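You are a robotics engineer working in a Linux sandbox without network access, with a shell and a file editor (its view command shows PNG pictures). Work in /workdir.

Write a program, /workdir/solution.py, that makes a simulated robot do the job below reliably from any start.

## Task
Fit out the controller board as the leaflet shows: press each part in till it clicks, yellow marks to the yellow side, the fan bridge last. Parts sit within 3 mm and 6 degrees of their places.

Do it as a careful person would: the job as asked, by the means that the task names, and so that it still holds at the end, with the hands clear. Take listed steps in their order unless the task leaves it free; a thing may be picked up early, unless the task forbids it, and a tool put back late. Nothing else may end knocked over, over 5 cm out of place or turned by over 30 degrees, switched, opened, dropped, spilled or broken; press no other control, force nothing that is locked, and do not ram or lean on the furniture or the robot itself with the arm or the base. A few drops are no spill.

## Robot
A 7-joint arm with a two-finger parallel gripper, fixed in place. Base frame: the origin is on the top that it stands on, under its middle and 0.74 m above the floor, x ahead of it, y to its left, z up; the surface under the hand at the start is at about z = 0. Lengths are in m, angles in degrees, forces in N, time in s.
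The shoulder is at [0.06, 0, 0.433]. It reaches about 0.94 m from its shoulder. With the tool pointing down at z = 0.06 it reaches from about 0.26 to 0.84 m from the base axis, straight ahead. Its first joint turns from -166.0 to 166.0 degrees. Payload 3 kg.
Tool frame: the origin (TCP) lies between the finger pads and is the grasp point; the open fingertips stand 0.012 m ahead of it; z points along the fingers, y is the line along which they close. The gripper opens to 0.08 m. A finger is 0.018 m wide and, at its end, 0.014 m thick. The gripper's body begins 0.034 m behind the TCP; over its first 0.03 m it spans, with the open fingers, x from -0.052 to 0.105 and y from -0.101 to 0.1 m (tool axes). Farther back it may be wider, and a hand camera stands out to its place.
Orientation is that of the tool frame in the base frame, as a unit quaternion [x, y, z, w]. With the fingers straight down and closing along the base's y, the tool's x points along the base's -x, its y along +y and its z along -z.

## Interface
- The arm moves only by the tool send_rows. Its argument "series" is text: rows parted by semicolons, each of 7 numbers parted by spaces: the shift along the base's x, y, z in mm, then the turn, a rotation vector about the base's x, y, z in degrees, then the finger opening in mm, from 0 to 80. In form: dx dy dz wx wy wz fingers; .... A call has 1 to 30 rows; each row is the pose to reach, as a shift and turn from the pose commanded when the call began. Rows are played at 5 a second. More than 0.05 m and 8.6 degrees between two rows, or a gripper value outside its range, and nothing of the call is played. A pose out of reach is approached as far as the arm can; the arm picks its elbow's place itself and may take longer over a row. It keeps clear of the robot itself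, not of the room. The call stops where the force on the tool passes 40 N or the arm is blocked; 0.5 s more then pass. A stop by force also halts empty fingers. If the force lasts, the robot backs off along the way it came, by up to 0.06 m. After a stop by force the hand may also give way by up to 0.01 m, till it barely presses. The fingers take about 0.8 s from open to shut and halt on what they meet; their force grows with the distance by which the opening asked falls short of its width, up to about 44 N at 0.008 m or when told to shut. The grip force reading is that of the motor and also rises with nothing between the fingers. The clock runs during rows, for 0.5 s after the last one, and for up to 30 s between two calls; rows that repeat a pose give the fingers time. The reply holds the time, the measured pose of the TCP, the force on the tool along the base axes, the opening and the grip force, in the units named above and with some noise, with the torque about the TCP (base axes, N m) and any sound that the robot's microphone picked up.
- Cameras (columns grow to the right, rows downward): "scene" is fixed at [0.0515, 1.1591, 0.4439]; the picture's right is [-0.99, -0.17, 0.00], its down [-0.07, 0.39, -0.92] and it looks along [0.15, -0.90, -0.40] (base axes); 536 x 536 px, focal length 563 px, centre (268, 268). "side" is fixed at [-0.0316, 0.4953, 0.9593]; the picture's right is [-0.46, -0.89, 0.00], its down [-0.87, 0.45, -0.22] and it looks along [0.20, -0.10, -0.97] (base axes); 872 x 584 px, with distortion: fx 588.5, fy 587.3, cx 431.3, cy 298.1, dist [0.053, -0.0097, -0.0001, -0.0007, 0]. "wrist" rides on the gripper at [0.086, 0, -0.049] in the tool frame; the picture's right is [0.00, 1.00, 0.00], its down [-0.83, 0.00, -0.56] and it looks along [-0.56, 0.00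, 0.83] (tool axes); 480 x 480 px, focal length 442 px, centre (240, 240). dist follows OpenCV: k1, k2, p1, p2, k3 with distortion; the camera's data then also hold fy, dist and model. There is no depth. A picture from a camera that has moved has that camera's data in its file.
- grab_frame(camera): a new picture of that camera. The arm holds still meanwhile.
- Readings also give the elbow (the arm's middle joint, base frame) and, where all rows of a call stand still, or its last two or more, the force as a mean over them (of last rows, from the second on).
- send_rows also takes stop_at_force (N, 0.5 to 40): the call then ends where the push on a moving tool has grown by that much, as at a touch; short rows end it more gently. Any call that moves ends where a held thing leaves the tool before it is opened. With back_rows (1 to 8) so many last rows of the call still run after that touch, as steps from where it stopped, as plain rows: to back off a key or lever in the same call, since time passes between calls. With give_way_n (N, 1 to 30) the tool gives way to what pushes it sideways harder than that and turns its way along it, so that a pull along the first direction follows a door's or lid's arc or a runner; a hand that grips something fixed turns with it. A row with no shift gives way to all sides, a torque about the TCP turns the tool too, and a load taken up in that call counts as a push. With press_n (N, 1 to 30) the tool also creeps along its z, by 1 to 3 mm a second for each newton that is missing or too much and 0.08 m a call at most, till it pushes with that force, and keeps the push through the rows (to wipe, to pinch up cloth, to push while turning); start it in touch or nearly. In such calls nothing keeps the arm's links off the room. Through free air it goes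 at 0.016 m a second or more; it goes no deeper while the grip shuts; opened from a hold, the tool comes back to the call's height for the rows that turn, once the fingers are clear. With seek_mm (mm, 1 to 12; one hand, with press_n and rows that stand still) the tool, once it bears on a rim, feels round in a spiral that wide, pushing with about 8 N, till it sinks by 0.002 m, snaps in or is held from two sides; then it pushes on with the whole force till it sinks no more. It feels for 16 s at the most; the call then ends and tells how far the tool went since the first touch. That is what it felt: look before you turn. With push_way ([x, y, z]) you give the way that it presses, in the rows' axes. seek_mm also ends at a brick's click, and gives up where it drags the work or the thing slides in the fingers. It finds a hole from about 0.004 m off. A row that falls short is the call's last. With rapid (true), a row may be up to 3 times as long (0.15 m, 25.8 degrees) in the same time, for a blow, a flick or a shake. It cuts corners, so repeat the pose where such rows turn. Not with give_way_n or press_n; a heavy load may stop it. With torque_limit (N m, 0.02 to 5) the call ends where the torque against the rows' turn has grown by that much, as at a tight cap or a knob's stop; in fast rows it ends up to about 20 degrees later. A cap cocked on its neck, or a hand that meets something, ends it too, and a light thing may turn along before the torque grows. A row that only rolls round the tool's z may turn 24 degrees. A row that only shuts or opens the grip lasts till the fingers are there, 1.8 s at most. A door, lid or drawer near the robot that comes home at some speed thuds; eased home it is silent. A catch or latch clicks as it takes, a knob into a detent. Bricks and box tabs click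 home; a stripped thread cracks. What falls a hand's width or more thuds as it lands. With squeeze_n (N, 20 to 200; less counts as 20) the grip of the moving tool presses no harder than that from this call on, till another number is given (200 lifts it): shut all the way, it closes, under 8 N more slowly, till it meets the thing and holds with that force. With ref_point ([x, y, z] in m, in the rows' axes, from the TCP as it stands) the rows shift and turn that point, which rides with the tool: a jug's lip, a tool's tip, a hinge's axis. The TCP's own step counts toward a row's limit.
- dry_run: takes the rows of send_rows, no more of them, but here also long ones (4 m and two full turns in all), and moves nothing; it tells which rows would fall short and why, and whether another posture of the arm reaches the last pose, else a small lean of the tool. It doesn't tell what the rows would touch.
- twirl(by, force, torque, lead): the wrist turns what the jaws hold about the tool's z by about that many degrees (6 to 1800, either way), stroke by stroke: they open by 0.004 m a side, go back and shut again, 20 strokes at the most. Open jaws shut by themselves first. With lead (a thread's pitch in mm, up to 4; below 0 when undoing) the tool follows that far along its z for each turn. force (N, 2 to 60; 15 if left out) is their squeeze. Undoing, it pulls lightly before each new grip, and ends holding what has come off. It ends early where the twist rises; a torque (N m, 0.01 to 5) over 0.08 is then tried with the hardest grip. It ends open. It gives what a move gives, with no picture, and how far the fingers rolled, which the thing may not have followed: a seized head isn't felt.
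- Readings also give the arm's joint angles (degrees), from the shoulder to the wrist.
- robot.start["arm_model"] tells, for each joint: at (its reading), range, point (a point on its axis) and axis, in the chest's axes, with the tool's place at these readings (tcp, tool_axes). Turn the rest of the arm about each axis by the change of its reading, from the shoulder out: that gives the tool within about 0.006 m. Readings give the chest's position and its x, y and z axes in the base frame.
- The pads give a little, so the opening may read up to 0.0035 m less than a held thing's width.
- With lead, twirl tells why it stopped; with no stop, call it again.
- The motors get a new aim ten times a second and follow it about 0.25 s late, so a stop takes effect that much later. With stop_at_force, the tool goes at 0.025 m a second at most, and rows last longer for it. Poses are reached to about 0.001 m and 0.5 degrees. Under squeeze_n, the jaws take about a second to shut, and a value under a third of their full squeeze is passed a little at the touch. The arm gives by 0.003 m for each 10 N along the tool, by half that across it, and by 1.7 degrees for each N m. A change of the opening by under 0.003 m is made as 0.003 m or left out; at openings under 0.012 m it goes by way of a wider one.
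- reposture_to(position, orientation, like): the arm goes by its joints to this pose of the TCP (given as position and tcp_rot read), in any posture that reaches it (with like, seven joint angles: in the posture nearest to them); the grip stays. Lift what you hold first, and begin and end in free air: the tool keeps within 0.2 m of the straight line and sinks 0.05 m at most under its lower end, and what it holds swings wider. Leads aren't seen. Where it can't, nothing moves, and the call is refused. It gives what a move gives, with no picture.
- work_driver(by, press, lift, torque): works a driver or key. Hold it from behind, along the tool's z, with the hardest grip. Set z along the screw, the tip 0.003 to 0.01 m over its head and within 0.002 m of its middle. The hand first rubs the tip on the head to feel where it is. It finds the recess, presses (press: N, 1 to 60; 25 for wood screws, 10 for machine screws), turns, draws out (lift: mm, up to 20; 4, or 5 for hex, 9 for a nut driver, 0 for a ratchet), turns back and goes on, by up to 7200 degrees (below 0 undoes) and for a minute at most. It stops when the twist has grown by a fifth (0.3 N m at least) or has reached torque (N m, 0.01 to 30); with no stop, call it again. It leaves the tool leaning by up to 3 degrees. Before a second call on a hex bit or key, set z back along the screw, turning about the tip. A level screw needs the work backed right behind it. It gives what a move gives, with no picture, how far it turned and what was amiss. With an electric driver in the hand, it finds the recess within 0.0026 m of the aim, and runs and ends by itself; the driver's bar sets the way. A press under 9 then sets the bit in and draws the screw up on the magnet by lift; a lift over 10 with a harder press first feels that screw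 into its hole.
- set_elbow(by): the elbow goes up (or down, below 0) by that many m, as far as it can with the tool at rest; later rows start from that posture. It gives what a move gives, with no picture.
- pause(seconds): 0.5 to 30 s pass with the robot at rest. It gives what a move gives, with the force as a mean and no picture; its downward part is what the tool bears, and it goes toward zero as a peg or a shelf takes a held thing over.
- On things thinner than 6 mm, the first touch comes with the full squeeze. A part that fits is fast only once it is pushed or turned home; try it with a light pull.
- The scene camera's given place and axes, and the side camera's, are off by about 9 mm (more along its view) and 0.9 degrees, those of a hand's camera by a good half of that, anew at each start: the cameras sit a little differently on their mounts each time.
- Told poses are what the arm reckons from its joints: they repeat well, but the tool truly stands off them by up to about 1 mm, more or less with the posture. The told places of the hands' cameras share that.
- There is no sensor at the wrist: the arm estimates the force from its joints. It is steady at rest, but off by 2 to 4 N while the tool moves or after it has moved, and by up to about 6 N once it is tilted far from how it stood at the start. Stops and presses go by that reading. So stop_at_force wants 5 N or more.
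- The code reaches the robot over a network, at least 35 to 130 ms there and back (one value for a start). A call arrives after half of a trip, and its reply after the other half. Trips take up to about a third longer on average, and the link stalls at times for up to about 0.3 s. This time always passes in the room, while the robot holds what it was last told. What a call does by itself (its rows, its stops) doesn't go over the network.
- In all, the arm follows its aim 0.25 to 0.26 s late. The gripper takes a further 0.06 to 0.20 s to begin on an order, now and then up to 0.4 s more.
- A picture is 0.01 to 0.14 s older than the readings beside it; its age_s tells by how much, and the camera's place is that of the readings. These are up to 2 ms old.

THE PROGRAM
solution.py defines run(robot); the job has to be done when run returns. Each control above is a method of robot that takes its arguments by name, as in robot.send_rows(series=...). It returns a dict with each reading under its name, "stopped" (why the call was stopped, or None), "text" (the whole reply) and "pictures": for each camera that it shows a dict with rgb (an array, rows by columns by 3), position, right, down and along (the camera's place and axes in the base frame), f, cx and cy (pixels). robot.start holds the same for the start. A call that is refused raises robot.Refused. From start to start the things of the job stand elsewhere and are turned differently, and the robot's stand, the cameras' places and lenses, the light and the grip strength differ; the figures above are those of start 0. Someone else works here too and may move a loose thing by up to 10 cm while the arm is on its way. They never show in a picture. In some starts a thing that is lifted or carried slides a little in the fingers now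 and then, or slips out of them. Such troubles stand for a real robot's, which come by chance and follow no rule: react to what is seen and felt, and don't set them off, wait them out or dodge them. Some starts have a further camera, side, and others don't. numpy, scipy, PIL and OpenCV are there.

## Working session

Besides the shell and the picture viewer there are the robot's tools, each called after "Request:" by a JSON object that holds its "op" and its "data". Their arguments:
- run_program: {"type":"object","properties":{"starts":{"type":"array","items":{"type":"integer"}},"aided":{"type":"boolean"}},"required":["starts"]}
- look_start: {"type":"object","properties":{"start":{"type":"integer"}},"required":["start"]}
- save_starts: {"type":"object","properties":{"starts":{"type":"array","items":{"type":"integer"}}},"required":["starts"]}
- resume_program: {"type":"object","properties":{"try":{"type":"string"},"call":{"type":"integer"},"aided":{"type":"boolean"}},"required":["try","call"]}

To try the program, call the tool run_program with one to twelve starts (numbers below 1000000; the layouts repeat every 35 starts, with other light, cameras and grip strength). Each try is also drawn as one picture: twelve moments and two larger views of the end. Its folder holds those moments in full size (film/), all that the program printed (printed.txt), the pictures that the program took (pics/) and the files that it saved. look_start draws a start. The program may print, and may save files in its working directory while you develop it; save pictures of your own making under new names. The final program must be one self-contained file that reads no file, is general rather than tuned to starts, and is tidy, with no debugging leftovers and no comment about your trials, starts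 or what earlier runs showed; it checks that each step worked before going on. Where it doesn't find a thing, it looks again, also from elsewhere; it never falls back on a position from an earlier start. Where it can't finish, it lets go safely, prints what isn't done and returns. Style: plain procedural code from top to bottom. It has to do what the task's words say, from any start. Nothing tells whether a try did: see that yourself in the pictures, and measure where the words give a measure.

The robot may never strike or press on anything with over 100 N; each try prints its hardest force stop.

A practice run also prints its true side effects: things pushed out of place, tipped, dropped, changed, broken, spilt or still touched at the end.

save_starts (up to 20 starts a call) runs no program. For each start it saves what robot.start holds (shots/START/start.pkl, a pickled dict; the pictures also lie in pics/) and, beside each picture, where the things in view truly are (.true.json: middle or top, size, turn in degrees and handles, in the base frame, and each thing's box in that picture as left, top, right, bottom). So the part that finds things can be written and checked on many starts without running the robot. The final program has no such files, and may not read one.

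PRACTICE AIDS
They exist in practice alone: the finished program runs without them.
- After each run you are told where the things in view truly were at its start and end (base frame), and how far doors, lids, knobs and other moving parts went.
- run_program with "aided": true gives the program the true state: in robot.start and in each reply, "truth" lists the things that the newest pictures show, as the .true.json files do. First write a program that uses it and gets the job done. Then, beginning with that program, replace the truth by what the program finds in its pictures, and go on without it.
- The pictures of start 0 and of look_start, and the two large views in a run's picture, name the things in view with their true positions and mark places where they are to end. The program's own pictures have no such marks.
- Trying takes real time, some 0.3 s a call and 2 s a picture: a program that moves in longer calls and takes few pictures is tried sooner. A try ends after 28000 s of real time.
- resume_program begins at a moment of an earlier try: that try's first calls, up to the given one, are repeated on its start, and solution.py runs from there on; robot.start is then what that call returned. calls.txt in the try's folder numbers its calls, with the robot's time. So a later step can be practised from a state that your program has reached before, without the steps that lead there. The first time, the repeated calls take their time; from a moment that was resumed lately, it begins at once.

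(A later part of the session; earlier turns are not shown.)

View /workdir/pics/side0.png

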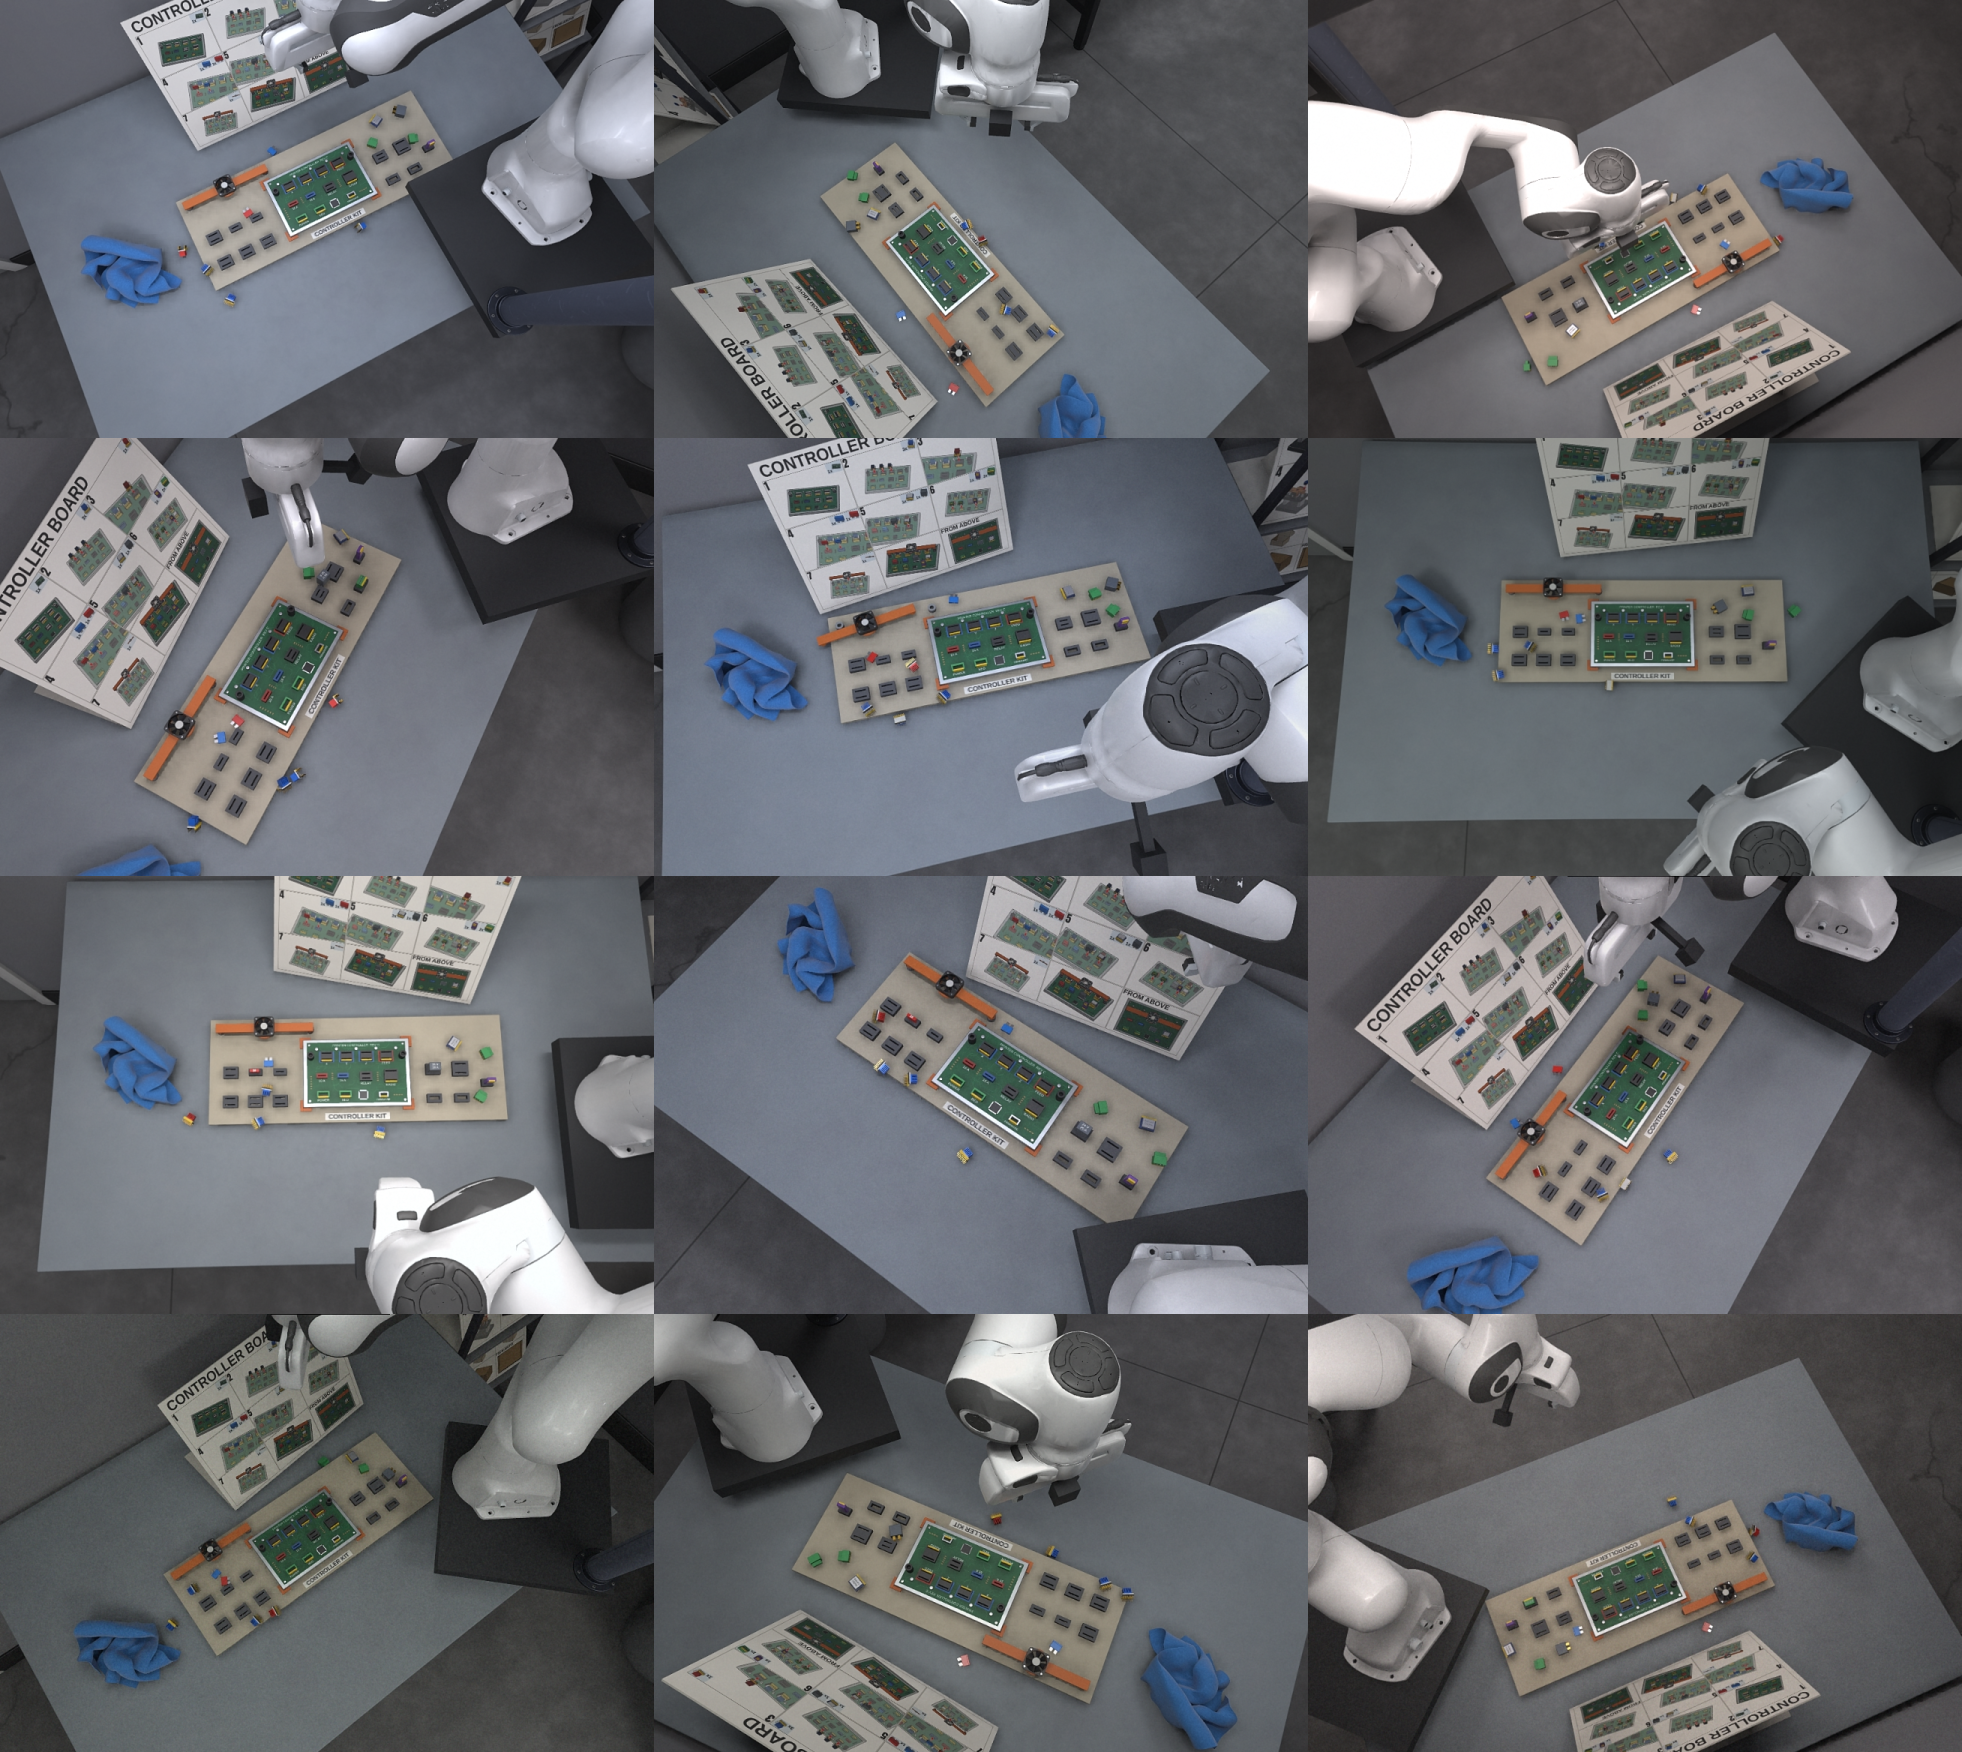

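View /workdir/pics/side1.png

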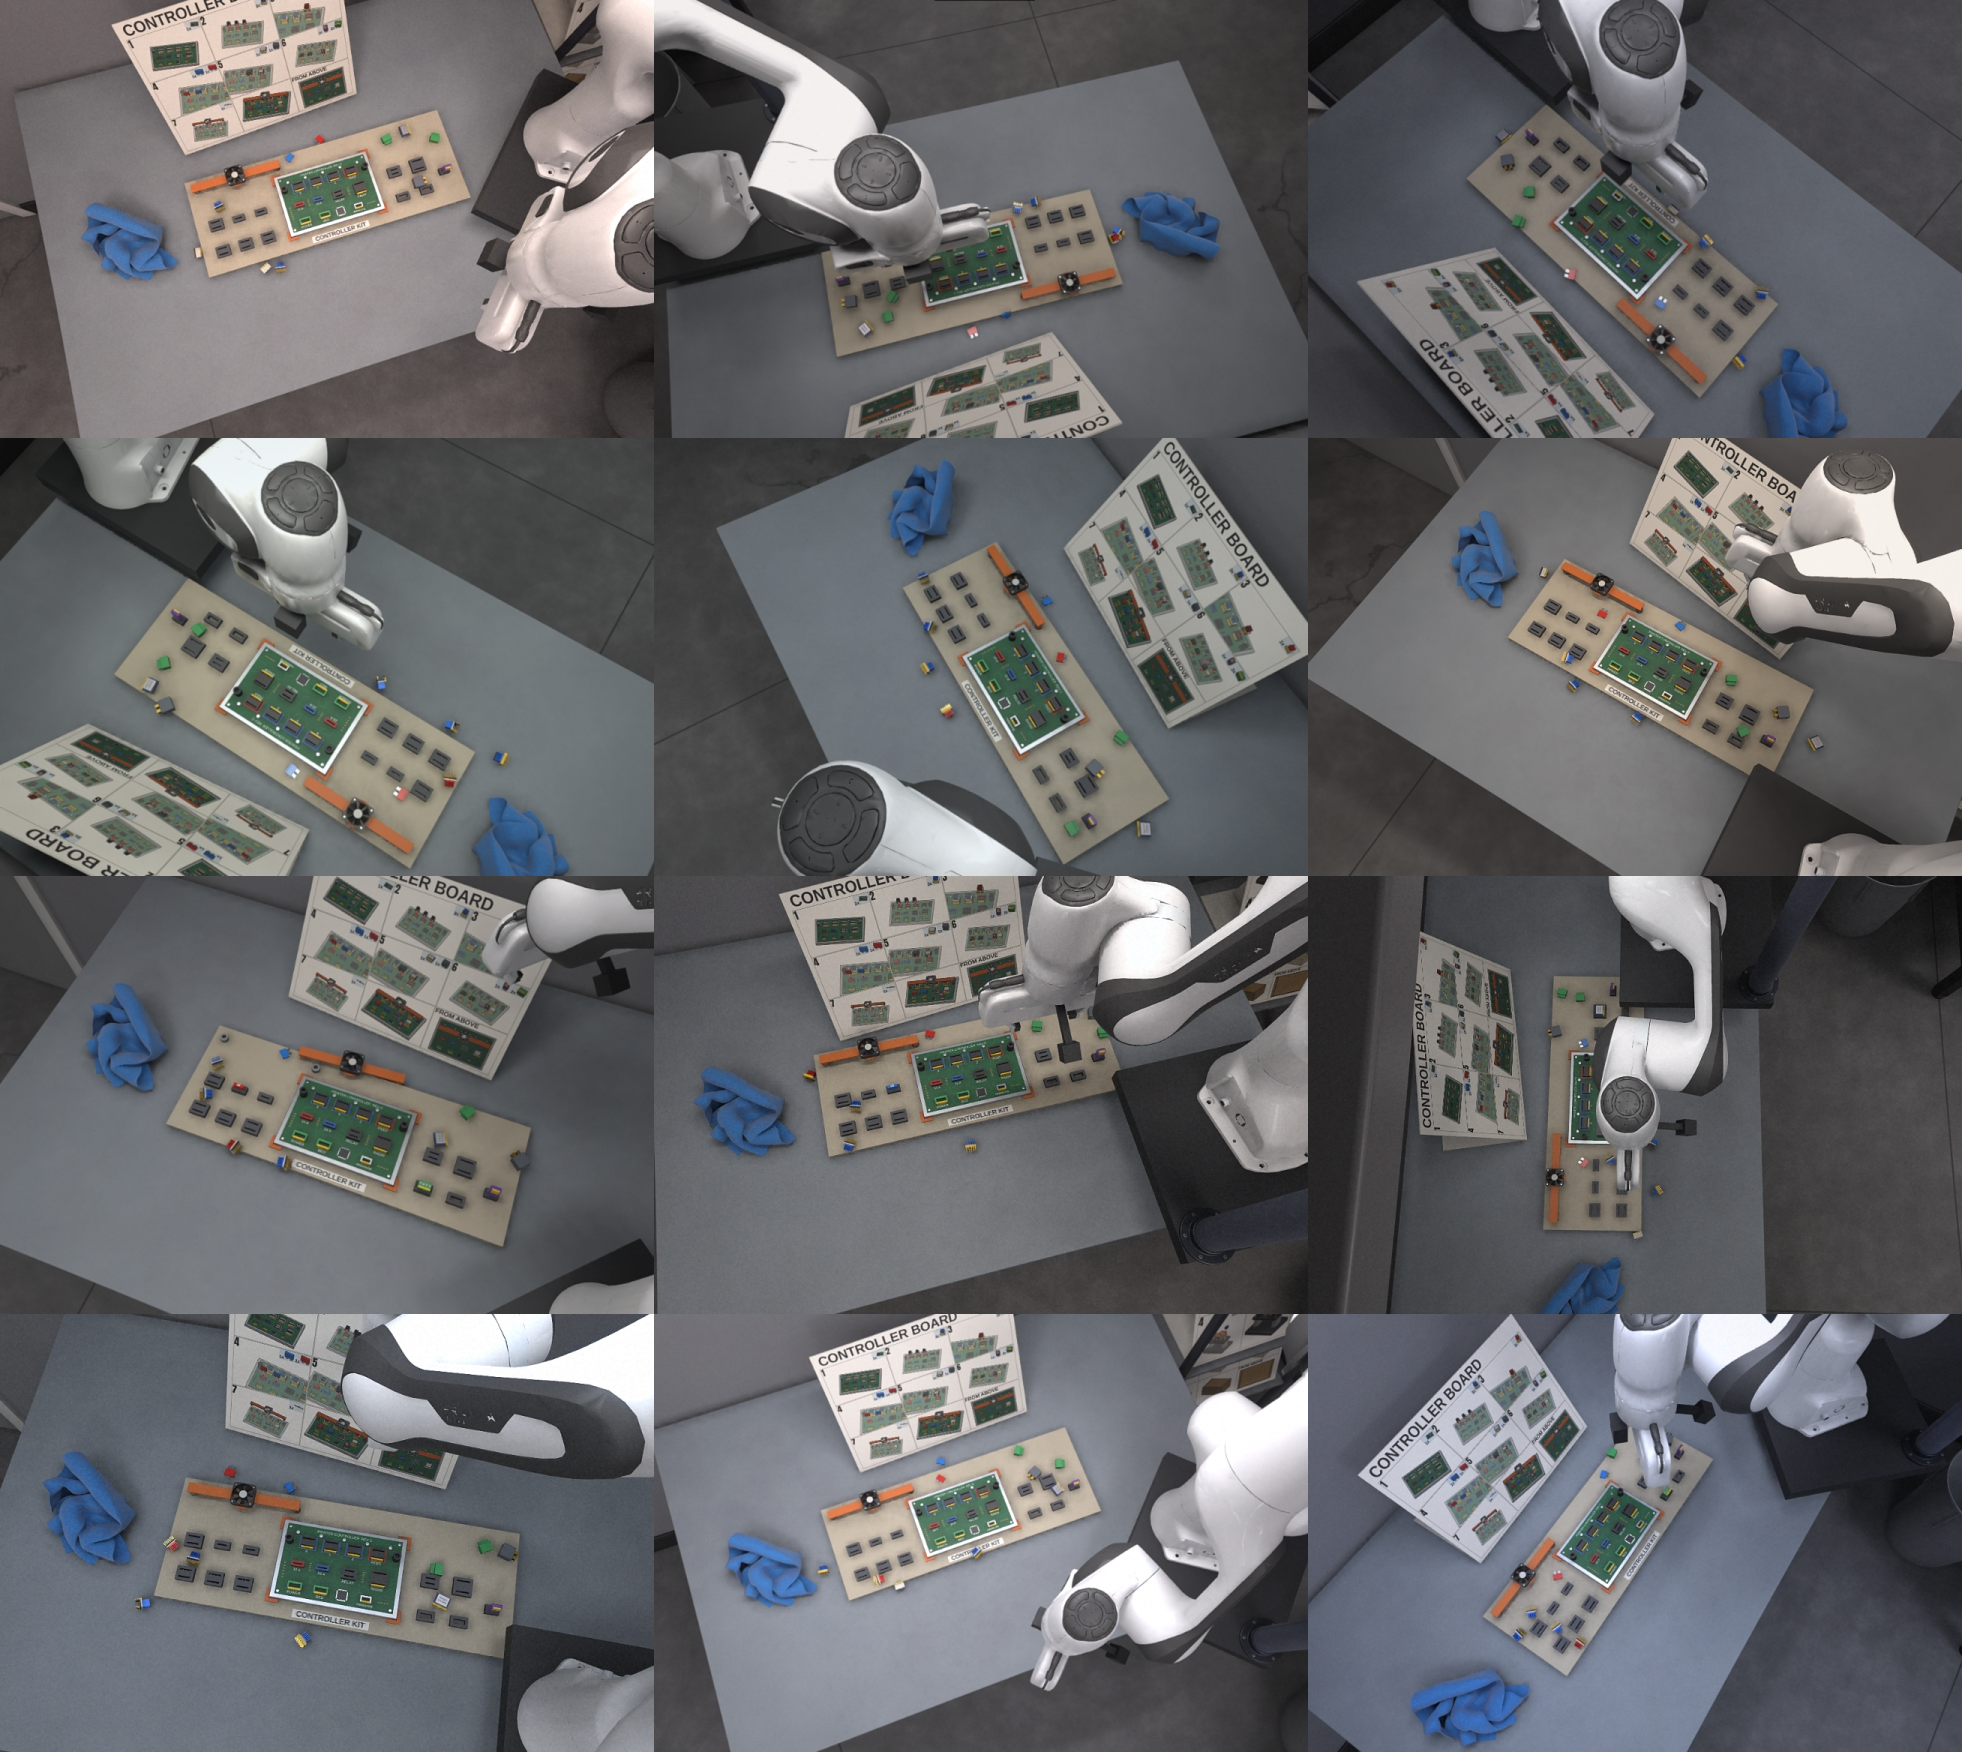

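View /workdir/pics/side2.png

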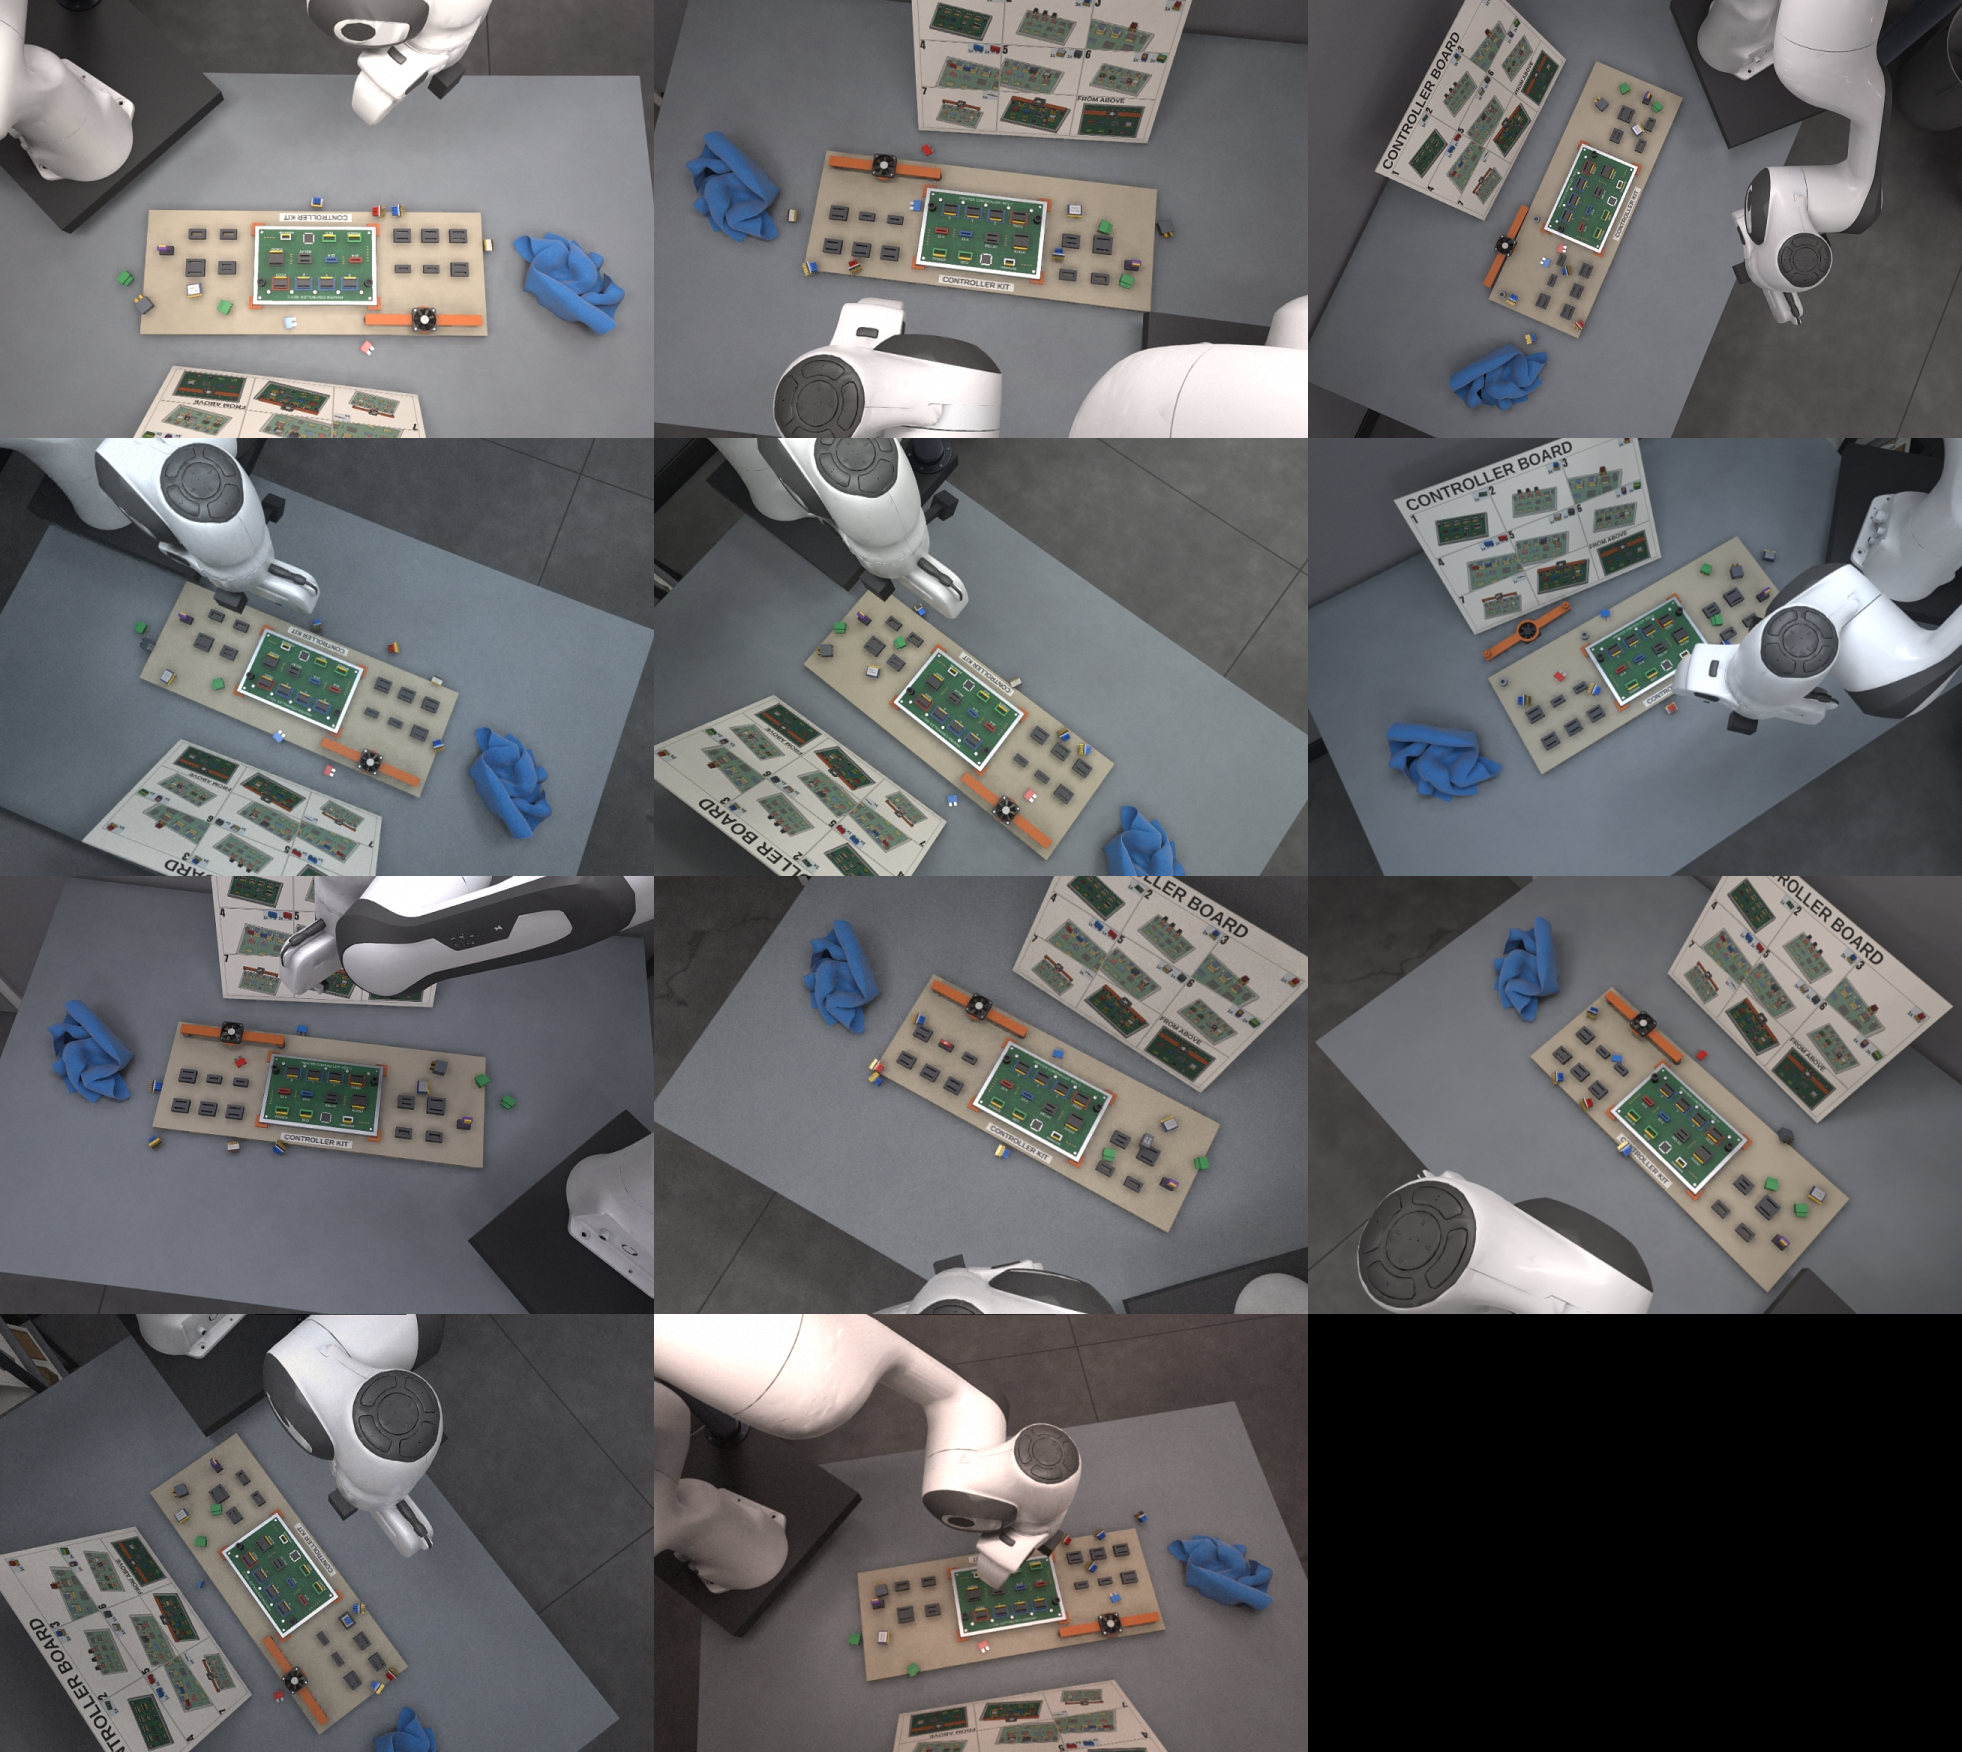

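Request:
{"op": "look_start", "data": {"start": 3}}

```text
time_s: 0.0
position: [0.4436, 0.0759, 0.3196]
tcp_rot: [0.0, 1.0, 0.0, 0.0]
ft_force: [0.0, 0.0, 0.0]
torque: [0.0, 0.0, 0.0]
gripper_width: 0.0799
grip_force: 0.1
joint angles: [9.1, -16.9, 2.2, 155.4, 1.0, 41.5, 10.5]
elbow: [0.046, 0.0011, 0.759]
chest position: [0.0, 0.0, 0.4331]
chest axes: [[1.0, -0.0002, 0.0], [0.0002, 1.0, 0.0], [0.0, 0.0, 1.0]]
pictures: runs/003_start3/pics/000_scene.png, runs/003_start3/pics/000_wrist.png, runs/003_start3/pics/000_side.png
```

View /workdir/runs/003_start3/pics/000_wrist.png

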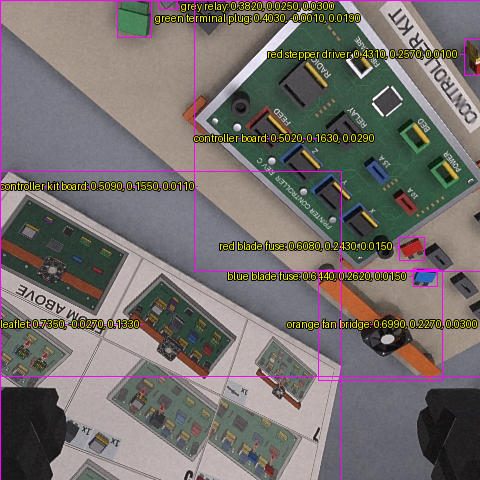

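```bash
cd /workdir; cat > stat.py <<'E'
import json,sys,glob,collections,pickle
import numpy as np
cnt=collections.defaultdict(collections.Counter)
for s in range(35):
    seen={}
    for c in ('side','scene','wrist'):
        try: d=json.load(open(f'shots/{s}/pics/000_{c}.true.json'))
        except Exception as e: continue
        for t in d:
            seen[(t['name'],tuple(t['centre']))]=t
    for k,t in seen.items():
        cnt[t['name']][(t['tilt'],t['centre'][2])]+=1
    st=pickle.load(open(f'shots/{s}/start.pkl','rb'))
    cb=[(t['centre'][:2],t['yaw']) for t in seen.values() if t['name']=='controller board']
    br=[(t['centre'],t['yaw'],t['tilt']) for t in seen.values() if t['name']=='orange fan bridge' and t['centre'][2]!=0.03]
    rs=[np.hypot(*t['centre'][:2]) for t in seen.values() if t['size'][0]<.03]
    print(s,len(seen),st['position'],st['tcp_rot'],cb,br,'r %.2f-%.2f'%(min(rs),max(rs)), st['pictures']['wrist']['f'])
for n,c in cnt.items(): print(n,sorted(c.items()))
E
python3 stat.py; mv stat.py stats_.py
```

```text
Traceback (most recent call last):
  File "/workdir/stat.py", line 10, in <module>
    seen[(t['name'],tuple(t['centre']))]=t
          ~^^^^^^^^
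TypeError: string indices must be integers, not 'str'
```

```bash
cd /workdir; head -c 600 shots/0/pics/000_wrist.true.json; echo; sed -i 's/for t in d:/for t in d["things"]:/' stats_.py; python3 stats_.py; python3 -c "
import json;d=json.load(open('shots/0/pics/000_side.true.json'));print({k:v for k,v in d.items() if k!='things'})"
```

```text
{"time_s": 0.0, "things": [{"name": "blue stepper driver", "centre": [0.187, 0.666, 0.019], "size": [0.02, 0.015, 0.022], "yaw": 113.0, "tilt": 103, "foot_top_z": [0.009, 0.029]}, {"name": "blue stepper driver", "centre": [0.123, 0.331, 0.01], "size": [0.02, 0.015, 0.022], "yaw": -85.0, "tilt": 105, "foot_top_z": [-0.003, 0.022]}, {"name": "blue stepper driver", "centre": [0.109, 0.651, 0.007], "size": [0.02, 0.015, 0.022], "yaw": 40.0, "tilt": 103, "foot_top_z": [-0.003, 0.017]}, {"name": "red stepper driver", "centre": [0.251, 0.698, 0.01], "size": [0.02, 0.015, 0.022], "yaw": 162.0, "tilt":
0 15 [0.3592, 0.2908, 0.307] [0.0, 1.0, 0.0, 0.0] [([0.24, 0.37], -90.0)] [] r 0.24-0.74 442.5
1 14 [0.3012, 0.3803, 0.3387] [0.0, 1.0, 0.0, 0.0] [([0.467, 0.269], -135.0)] [] r 0.28-0.80 442.5
2 15 [0.2122, 0.4345, 0.2964] [0.001, 1.0, -0.001, 0.0] [([0.24, 0.47], -90.0)] [] r 0.30-0.85 442.5
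3 15 [0.4436, 0.0759, 0.3196] [0.0, 1.0, 0.0, 0.0] [([0.502, 0.163], -135.0)] [] r 0.30-0.81 442.5
4 12 [-0.1335, 0.4661, 0.3595] [-0.001, 1.0, 0.0, 0.0] [] [([0.272, 0.744, 0.022], 98.0, 4)] r 0.31-0.78 442.5
5 14 [0.1625, 0.4313, 0.2725] [0.0, 1.0, 0.0, 0.0] [([0.467, 0.269], -135.0)] [] r 0.28-0.84 442.5
6 13 [0.4998, 0.2292, 0.3302] [0.0, 1.0, 0.0, 0.0] [([0.52, -0.09], -180.0)] [] r 0.27-0.86 442.5
7 15 [-0.0068, -0.4353, 0.3573] [-0.001, 1.0, 0.0, 0.0] [([0.198, -0.396], 135.0)] [] r 0.20-0.69 442.5
8 15 [0.2462, 0.4179, 0.291] [0.0, 1.0, 0.0, 0.0] [([0.19, 0.52], -90.0)] [] r 0.31-0.79 442.5
9 15 [0.4597, -0.0646, 0.3469] [0.001, 1.0, 0.0, 0.001] [([0.431, 0.163], -135.0)] [] r 0.23-0.79 442.5
10 14 [0.4021, 0.3843, 0.2588] [0.0, 1.0, 0.0, 0.0] [([0.431, 0.233], -135.0)] [] r 0.24-0.77 442.5
11 12 [0.5038, -0.0991, 0.2812] [0.0, 1.0, 0.0, 0.0] [] [] r 0.22-0.79 442.5
12 12 [0.1302, 0.3791, 0.3578] [0.0, 1.0, 0.0, 0.0] [] [] r 0.27-0.83 442.5
13 15 [0.2764, 0.3891, 0.3301] [-0.001, 1.0, 0.0, 0.0] [([0.24, 0.47], -90.0)] [] r 0.30-0.84 442.5
14 15 [0.1984, 0.4764, 0.2991] [0.0, 1.0, 0.0, 0.0] [([0.24, 0.47], -90.0)] [] r 0.29-0.83 442.5
15 15 [0.1579, 0.459, 0.2648] [0.0, 1.0, 0.001, 0.0] [([0.24, 0.47], -90.0)] [] r 0.30-0.82 442.5
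16 12 [0.1187, 0.4026, 0.352] [0.001, 1.0, 0.001, 0.0] [] [] r 0.25-0.82 442.5
17 15 [0.3603, 0.3255, 0.2742] [0.0, 1.0, 0.0, 0.0] [([0.24, 0.47], -90.0)] [] r 0.29-0.85 442.5
18 15 [0.497, -0.109, 0.3302] [0.0, 1.0, -0.001, 0.0] [([0.502, 0.163], -135.0)] [([0.61, 0.101, 0.022], -130.0, 4)] r 0.30-0.79 442.5
19 15 [0.1987, 0.3596, 0.2718] [0.0, 1.0, 0.001, 0.0] [([0.24, 0.47], -90.0)] [] r 0.30-0.85 442.5
20 14 [0.1163, 0.5401, 0.3483] [0.0, 1.0, 0.0, 0.0] [([0.19, 0.42], -90.0)] [] r 0.23-0.74 442.5
21 15 [0.3919, -0.3352, 0.3534] [0.0, 1.0, 0.0, 0.0] [([0.42, -0.19], 180.0)] [] r 0.23-0.74 442.5
22 14 [0.2218, 0.3502, 0.2625] [-0.001, 1.0, 0.0, 0.0] [([0.502, 0.163], -135.0)] [] r 0.30-0.83 442.5
23 15 [0.4597, 0.1545, 0.2967] [0.0, 1.0, 0.0, 0.0] [([0.537, 0.198], -135.0)] [] r 0.34-0.85 442.5
24 14 [0.4094, 0.3628, 0.3182] [0.0, 1.0, 0.0, 0.0] [([0.467, 0.127], -135.0)] [] r 0.27-0.76 442.5
25 14 [0.5127, 0.0237, 0.293] [0.0, 1.0, 0.0, -0.001] [([0.42, -0.24], -180.0)] [] r 0.25-0.79 442.5
26 12 [0.2311, 0.4597, 0.2995] [0.0, 1.0, 0.0, 0.0] [] [([0.683, 0.229, 0.016], -136.0, 0)] r 0.26-0.83 442.5
27 15 [0.1707, 0.3808, 0.3154] [-0.001, 1.0, 0.0, 0.0] [([0.24, 0.47], -90.0)] [] r 0.29-0.81 442.5
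28 15 [0.1104, 0.3801, 0.3318] [-0.002, 1.0, 0.0, 0.0] [([0.19, 0.52], -90.0)] [] r 0.31-0.77 442.5
29 14 [0.4283, -0.2777, 0.2553] [-0.003, 1.0, -0.001, 0.0] [([0.304, -0.431], 135.0)] [([0.318, -0.68, 0.016], 138.0, 180)] r 0.23-0.79 442.5
30 15 [0.5296, 0.1694, 0.3396] [0.0, 1.0, 0.0, 0.0] [([0.502, 0.233], -135.0)] [] r 0.28-0.85 442.5
31 13 [0.2444, 0.4475, 0.3074] [0.0, 1.0, 0.001, 0.0] [([0.502, 0.233], -135.0)] [] r 0.31-0.82 442.5
32 12 [-0.1281, 0.4869, 0.3538] [0.003, 1.0, -0.002, -0.001] [] [] r 0.31-0.83 442.5
33 14 [0.0171, 0.5329, 0.3588] [0.001, 1.0, 0.0, -0.001] [([0.19, 0.52], -90.0)] [] r 0.31-0.83 442.5
34 15 [0.4894, 0.2722, 0.2588] [0.0, 1.0, 0.0, 0.0] [([0.502, 0.233], -135.0)] [] r 0.30-0.84 442.5
blue stepper driver [((0, 0.011), 1), ((0, 0.027), 1), ((62, 0.012), 1), ((62, 0.014), 1), ((64, 0.014), 1), ((94, 0.008), 17), ((102, 0.007), 1), ((102, 0.019), 1), ((103, 0.007), 4), ((103, 0.019), 57), ((105, 0.01), 10), ((107, 0.019), 1), ((126, 0.013), 1), ((180, 0.011), 8)]
red stepper driver [((0, 0.011), 2), ((92, 0.008), 1), ((94, 0.008), 5), ((103, 0.019), 17), ((105, 0.01), 2), ((110, 0.011), 1), ((180, 0.011), 7)]
red blade fuse [((0, 0.025), 4), ((90, 0.003), 13), ((90, 0.015), 18)]
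blue blade fuse [((0, 0.025), 1), ((90, 0.003), 8), ((90, 0.01), 1), ((90, 0.015), 24), ((113, 0.013), 1)]
grey relay [((0, 0.03), 4), ((2, 0.03), 1), ((58, 0.012), 1), ((90, 0.008), 1), ((90, 0.02), 27), ((122, 0.018), 1)]
silver radio module [((0, 0.008), 4), ((0, 0.02), 27), ((0, 0.024), 2), ((8, 0.022), 1), ((14, 0.022), 1)]
green terminal plug [((0, 0.026), 4), ((90, 0.007), 5), ((90, 0.011), 1), ((90, 0.019), 59), ((118, 0.011), 1)]
purple memory stick [((0, 0.031), 35)]
orange fan bridge [((0, 0.016), 1), ((0, 0.03), 31), ((4, 0.022), 2), ((180, 0.016), 1)]
leaflet [((0, 0.133), 18)]
controller board [((0, 0.029), 29)]
controller kit board [((0, 0.011), 27)]
{'time_s': 0.0}
```

```bash
mkdir -p /workdir/dev; cd /workdir; cat > dev/base0.py <<'E'
import time, pickle
import numpy as np, cv2
from scipy.spatial.transform import Rotation as Rot
CAMP=np.array([0.0851,0,-0.0484]); CAMR=np.array([[0,1,0],[-0.8265,0,-0.563],[-0.563,0,0.8265]]).T
S={}
def init(robot):
    S['r']=robot; S['last']=robot.start
    S['p']=np.array(robot.start['position']); S['R']=Rot.from_quat(robot.start['tcp_rot']).as_matrix(); S['g']=80
def meas():
    l=S['last']; return np.array(l['position']),Rot.from_quat(l['tcp_rot']).as_matrix()
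def go(p,R,g=None,step=0.04,astep=7.5,hold=0,**kw):
    g=S['g'] if g is None else g
    p=np.array(p,float)
    while True:
        d=p-S['p']; w=Rot.from_matrix(R@S['R'].T).as_rotvec(degrees=True)
        n=max(1,int(np.ceil(max(np.linalg.norm(d)/step,np.linalg.norm(w)/astep))))
        m=min(n,30-hold)
        rows=[list(d*1000*k/n)+list(w*k/n)+[g] for k in range(1,m+1)]
        rows+=[rows[-1]]*hold
        t=time.time()
        r=S['r'].send_rows(series=';'.join(' '.join('%.3f'%x for x in row) for row in rows),**kw)
        S['last']=r; S['g']=g
        S['p']=S['p']+d*m/n; S['R']=Rot.from_rotvec(w*m/n,degrees=True).as_matrix()@S['R']
        mp,mR=meas()
        print('go n=%d dt=%.2f t=%.1f err'%(len(rows),time.time()-t,r['time_s']),np.round((mp-S['p'])*1000,2),np.round(Rot.from_matrix(mR@S['R'].T).as_rotvec(degrees=True),2),r['stopped'],r['ft_force'],r['gripper_width'],list(r.get('pictures',{})))
        if r['stopped']:
            print(r['text']); S['p'],S['R']=mp,mR; return r
        if m==n: return r
def tool(yaw,tilt=0):
    # camera side (tool x) points to azimuth yaw; tilt>0 raises the camera side
    c,s=np.cos(np.radians(yaw)),np.sin(np.radians(yaw))
    R=np.array([[c,s,0],[s,-c,0],[0,0,-1]]).T
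    return R@Rot.from_euler('y',tilt,degrees=True).as_matrix()
def view(t,dist,yaw,tilt):
    R=tool(yaw,tilt); al=R@CAMR[:,2]
    return np.array(t)-dist*al-R@CAMP,R
def snap(cam='wrist'):
    t=time.time(); r=S['r'].grab_frame(camera=cam); print('snap',cam,'%.2f'%(time.time()-t),r['time_s']); S['last']=r
    return r['pictures'][cam]
E
cat > dev/e1.py <<'E'
def run(robot):
    init(robot)
    print(tool(180,20))
    print([k for k in dir(robot) if not k.startswith('_')])
    go([0.2,0.37,0.35],tool(180))
    for y in (0.50,0.37,0.24):
        for (x,z) in ((0.58,0.19),(0.49,0.07)):
            go(*view([x,y,z],0.23,180,-15)); snap()
    go(*view([0.24,0.37,0.025],0.28,180,34)); snap()
    print(S['last']['text'])
    for x in (0.27,0.21):
      for y in (0.44,0.37,0.30):
        go(*view([x,y,0.025],0.14,180,34)); snap()
    for x in (0.21,0.27):
      for y in (0.44,0.37,0.30):
        go(*view([x,y,0.025],0.135,180,0)); snap()
    go([0.24,0.37,0.2],tool(180))
E
cat dev/base0.py dev/e1.py > solution.py
```

```text
(no output)
```

Request:
{"op": "run_program", "data": {"starts": [0], "aided": true}}

```text
start 0: the program crashed; ended at 4 s after 3 calls; force stops 0; side effects: none; picture: runs/004_start0/film.png
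truly, at the start (base frame, m): blue stepper driver middle [0.187, 0.666, 0.019], turned 113.0 degrees; blue stepper driver middle [0.123, 0.331, 0.01], turned -85.0 degrees; blue stepper driver middle [0.109, 0.651, 0.007], turned 40.0 degrees; red stepper driver middle [0.251, 0.698, 0.01], turned 162.0 degrees; red blade fuse middle [0.265, 0.538, 0.015], turned -80.0 degrees; blue blade fuse middle [0.377, 0.424, 0.003], turned -156.0 degrees; grey relay middle [0.323, 0.124, 0.02], turned -41.0 degrees; silver radio module middle [0.326, 0.183, 0.02], turned 118.0 degrees; green terminal plug middle [0.283, 0.214, 0.019], turned -137.0 degrees; green terminal plug middle [0.249, 0.128, 0.019], turned 162.0 degrees; purple memory stick middle [0.215, 0.108, 0.031], turned -90.0 degrees; orange fan bridge middle [0.334, 0.555, 0.03], turned -90.0 degrees; leaflet middle [0.549, 0.368, 0.133], turned -90.0 degrees; controller board middle [0.24, 0.37, 0.029], turned -90.0 degrees; controller kit board middle [0.25, 0.37, 0.011], turned -90.0 degrees
truly, at the end (base frame, m): blue stepper driver middle [0.187, 0.666, 0.019], turned 113.0 degrees; blue stepper driver middle [0.123, 0.331, 0.01], turned -85.0 degrees; blue stepper driver middle [0.109, 0.651, 0.007], turned 40.0 degrees; red stepper driver middle [0.251, 0.698, 0.01], turned 162.0 degrees; red blade fuse middle [0.265, 0.538, 0.015], turned -80.0 degrees; blue blade fuse middle [0.377, 0.424, 0.003], turned -156.0 degrees; grey relay middle [0.323, 0.124, 0.02], turned -41.0 degrees; silver radio module middle [0.326, 0.183, 0.02], turned 118.0 degrees; green terminal plug middle [0.283, 0.214, 0.019], turned -137.0 degrees; green terminal plug middle [0.249, 0.128, 0.019], turned 162.0 degrees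; purple memory stick middle [0.215, 0.108, 0.031], turned -90.0 degrees; orange fan bridge middle [0.334, 0.555, 0.03], turned -90.0 degrees; leaflet middle [0.549, 0.368, 0.133], turned -90.0 degrees; controller board middle [0.24, 0.37, 0.029], turned -90.0 degrees; controller kit board middle [0.25, 0.37, 0.011], turned -90.0 degrees
[[-9.39692621e-01  1.22464680e-16 -3.42020143e-01]
 [ 1.15079156e-16  1.00000000e+00  4.18853874e-17]
 [ 3.42020143e-01  0.00000000e+00 -9.39692621e-01]]
['Refused', 'start']
go n=5 dt=1.17 t=1.6 err [0.  0.1 0.3] [-0.11 -0.23 -0.11] None [1.4, -3.5, 0.1] 0.0801 []
go n=9 dt=1.77 t=4.0 err [ 0.25  0.3  -0.28] [ 0.01  0.07 -0.11] None [0.8, -3.2, -2.1] 0.0801 []
Traceback (most recent call last):
  File "solution.py", line 47, in run
    go(*view([x,y,z],0.23,180,-15)); snap()
                                     ~~~~^^
  File "solution.py", line 38, in snap
    t=time.time(); r=S['r'].grab_frame(camera=cam); print('snap',cam,'%.2f'%(time.time()-t),r['time_s']); S['last']=r
                                                                                            ~^^^^^^^^^^
KeyError: 'time_s'
```

```bash
cd /workdir; sed -i "s/print('snap',cam,'%.2f'%(time.time()-t),r\['time_s'\]); S\['last'\]=r/print('snap',cam,'%.2f'%(time.time()-t)); S['pic']=r/" dev/base0.py; sed -i "s/print(S\['last'\]\['text'\])/print(S['last']['text'],S['pic']['text'],list(S['pic']))/; /print(tool/d; /dir(robot)/d" dev/e1.py; cat dev/base0.py dev/e1.py > solution.py
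```

```text
(no output)
```

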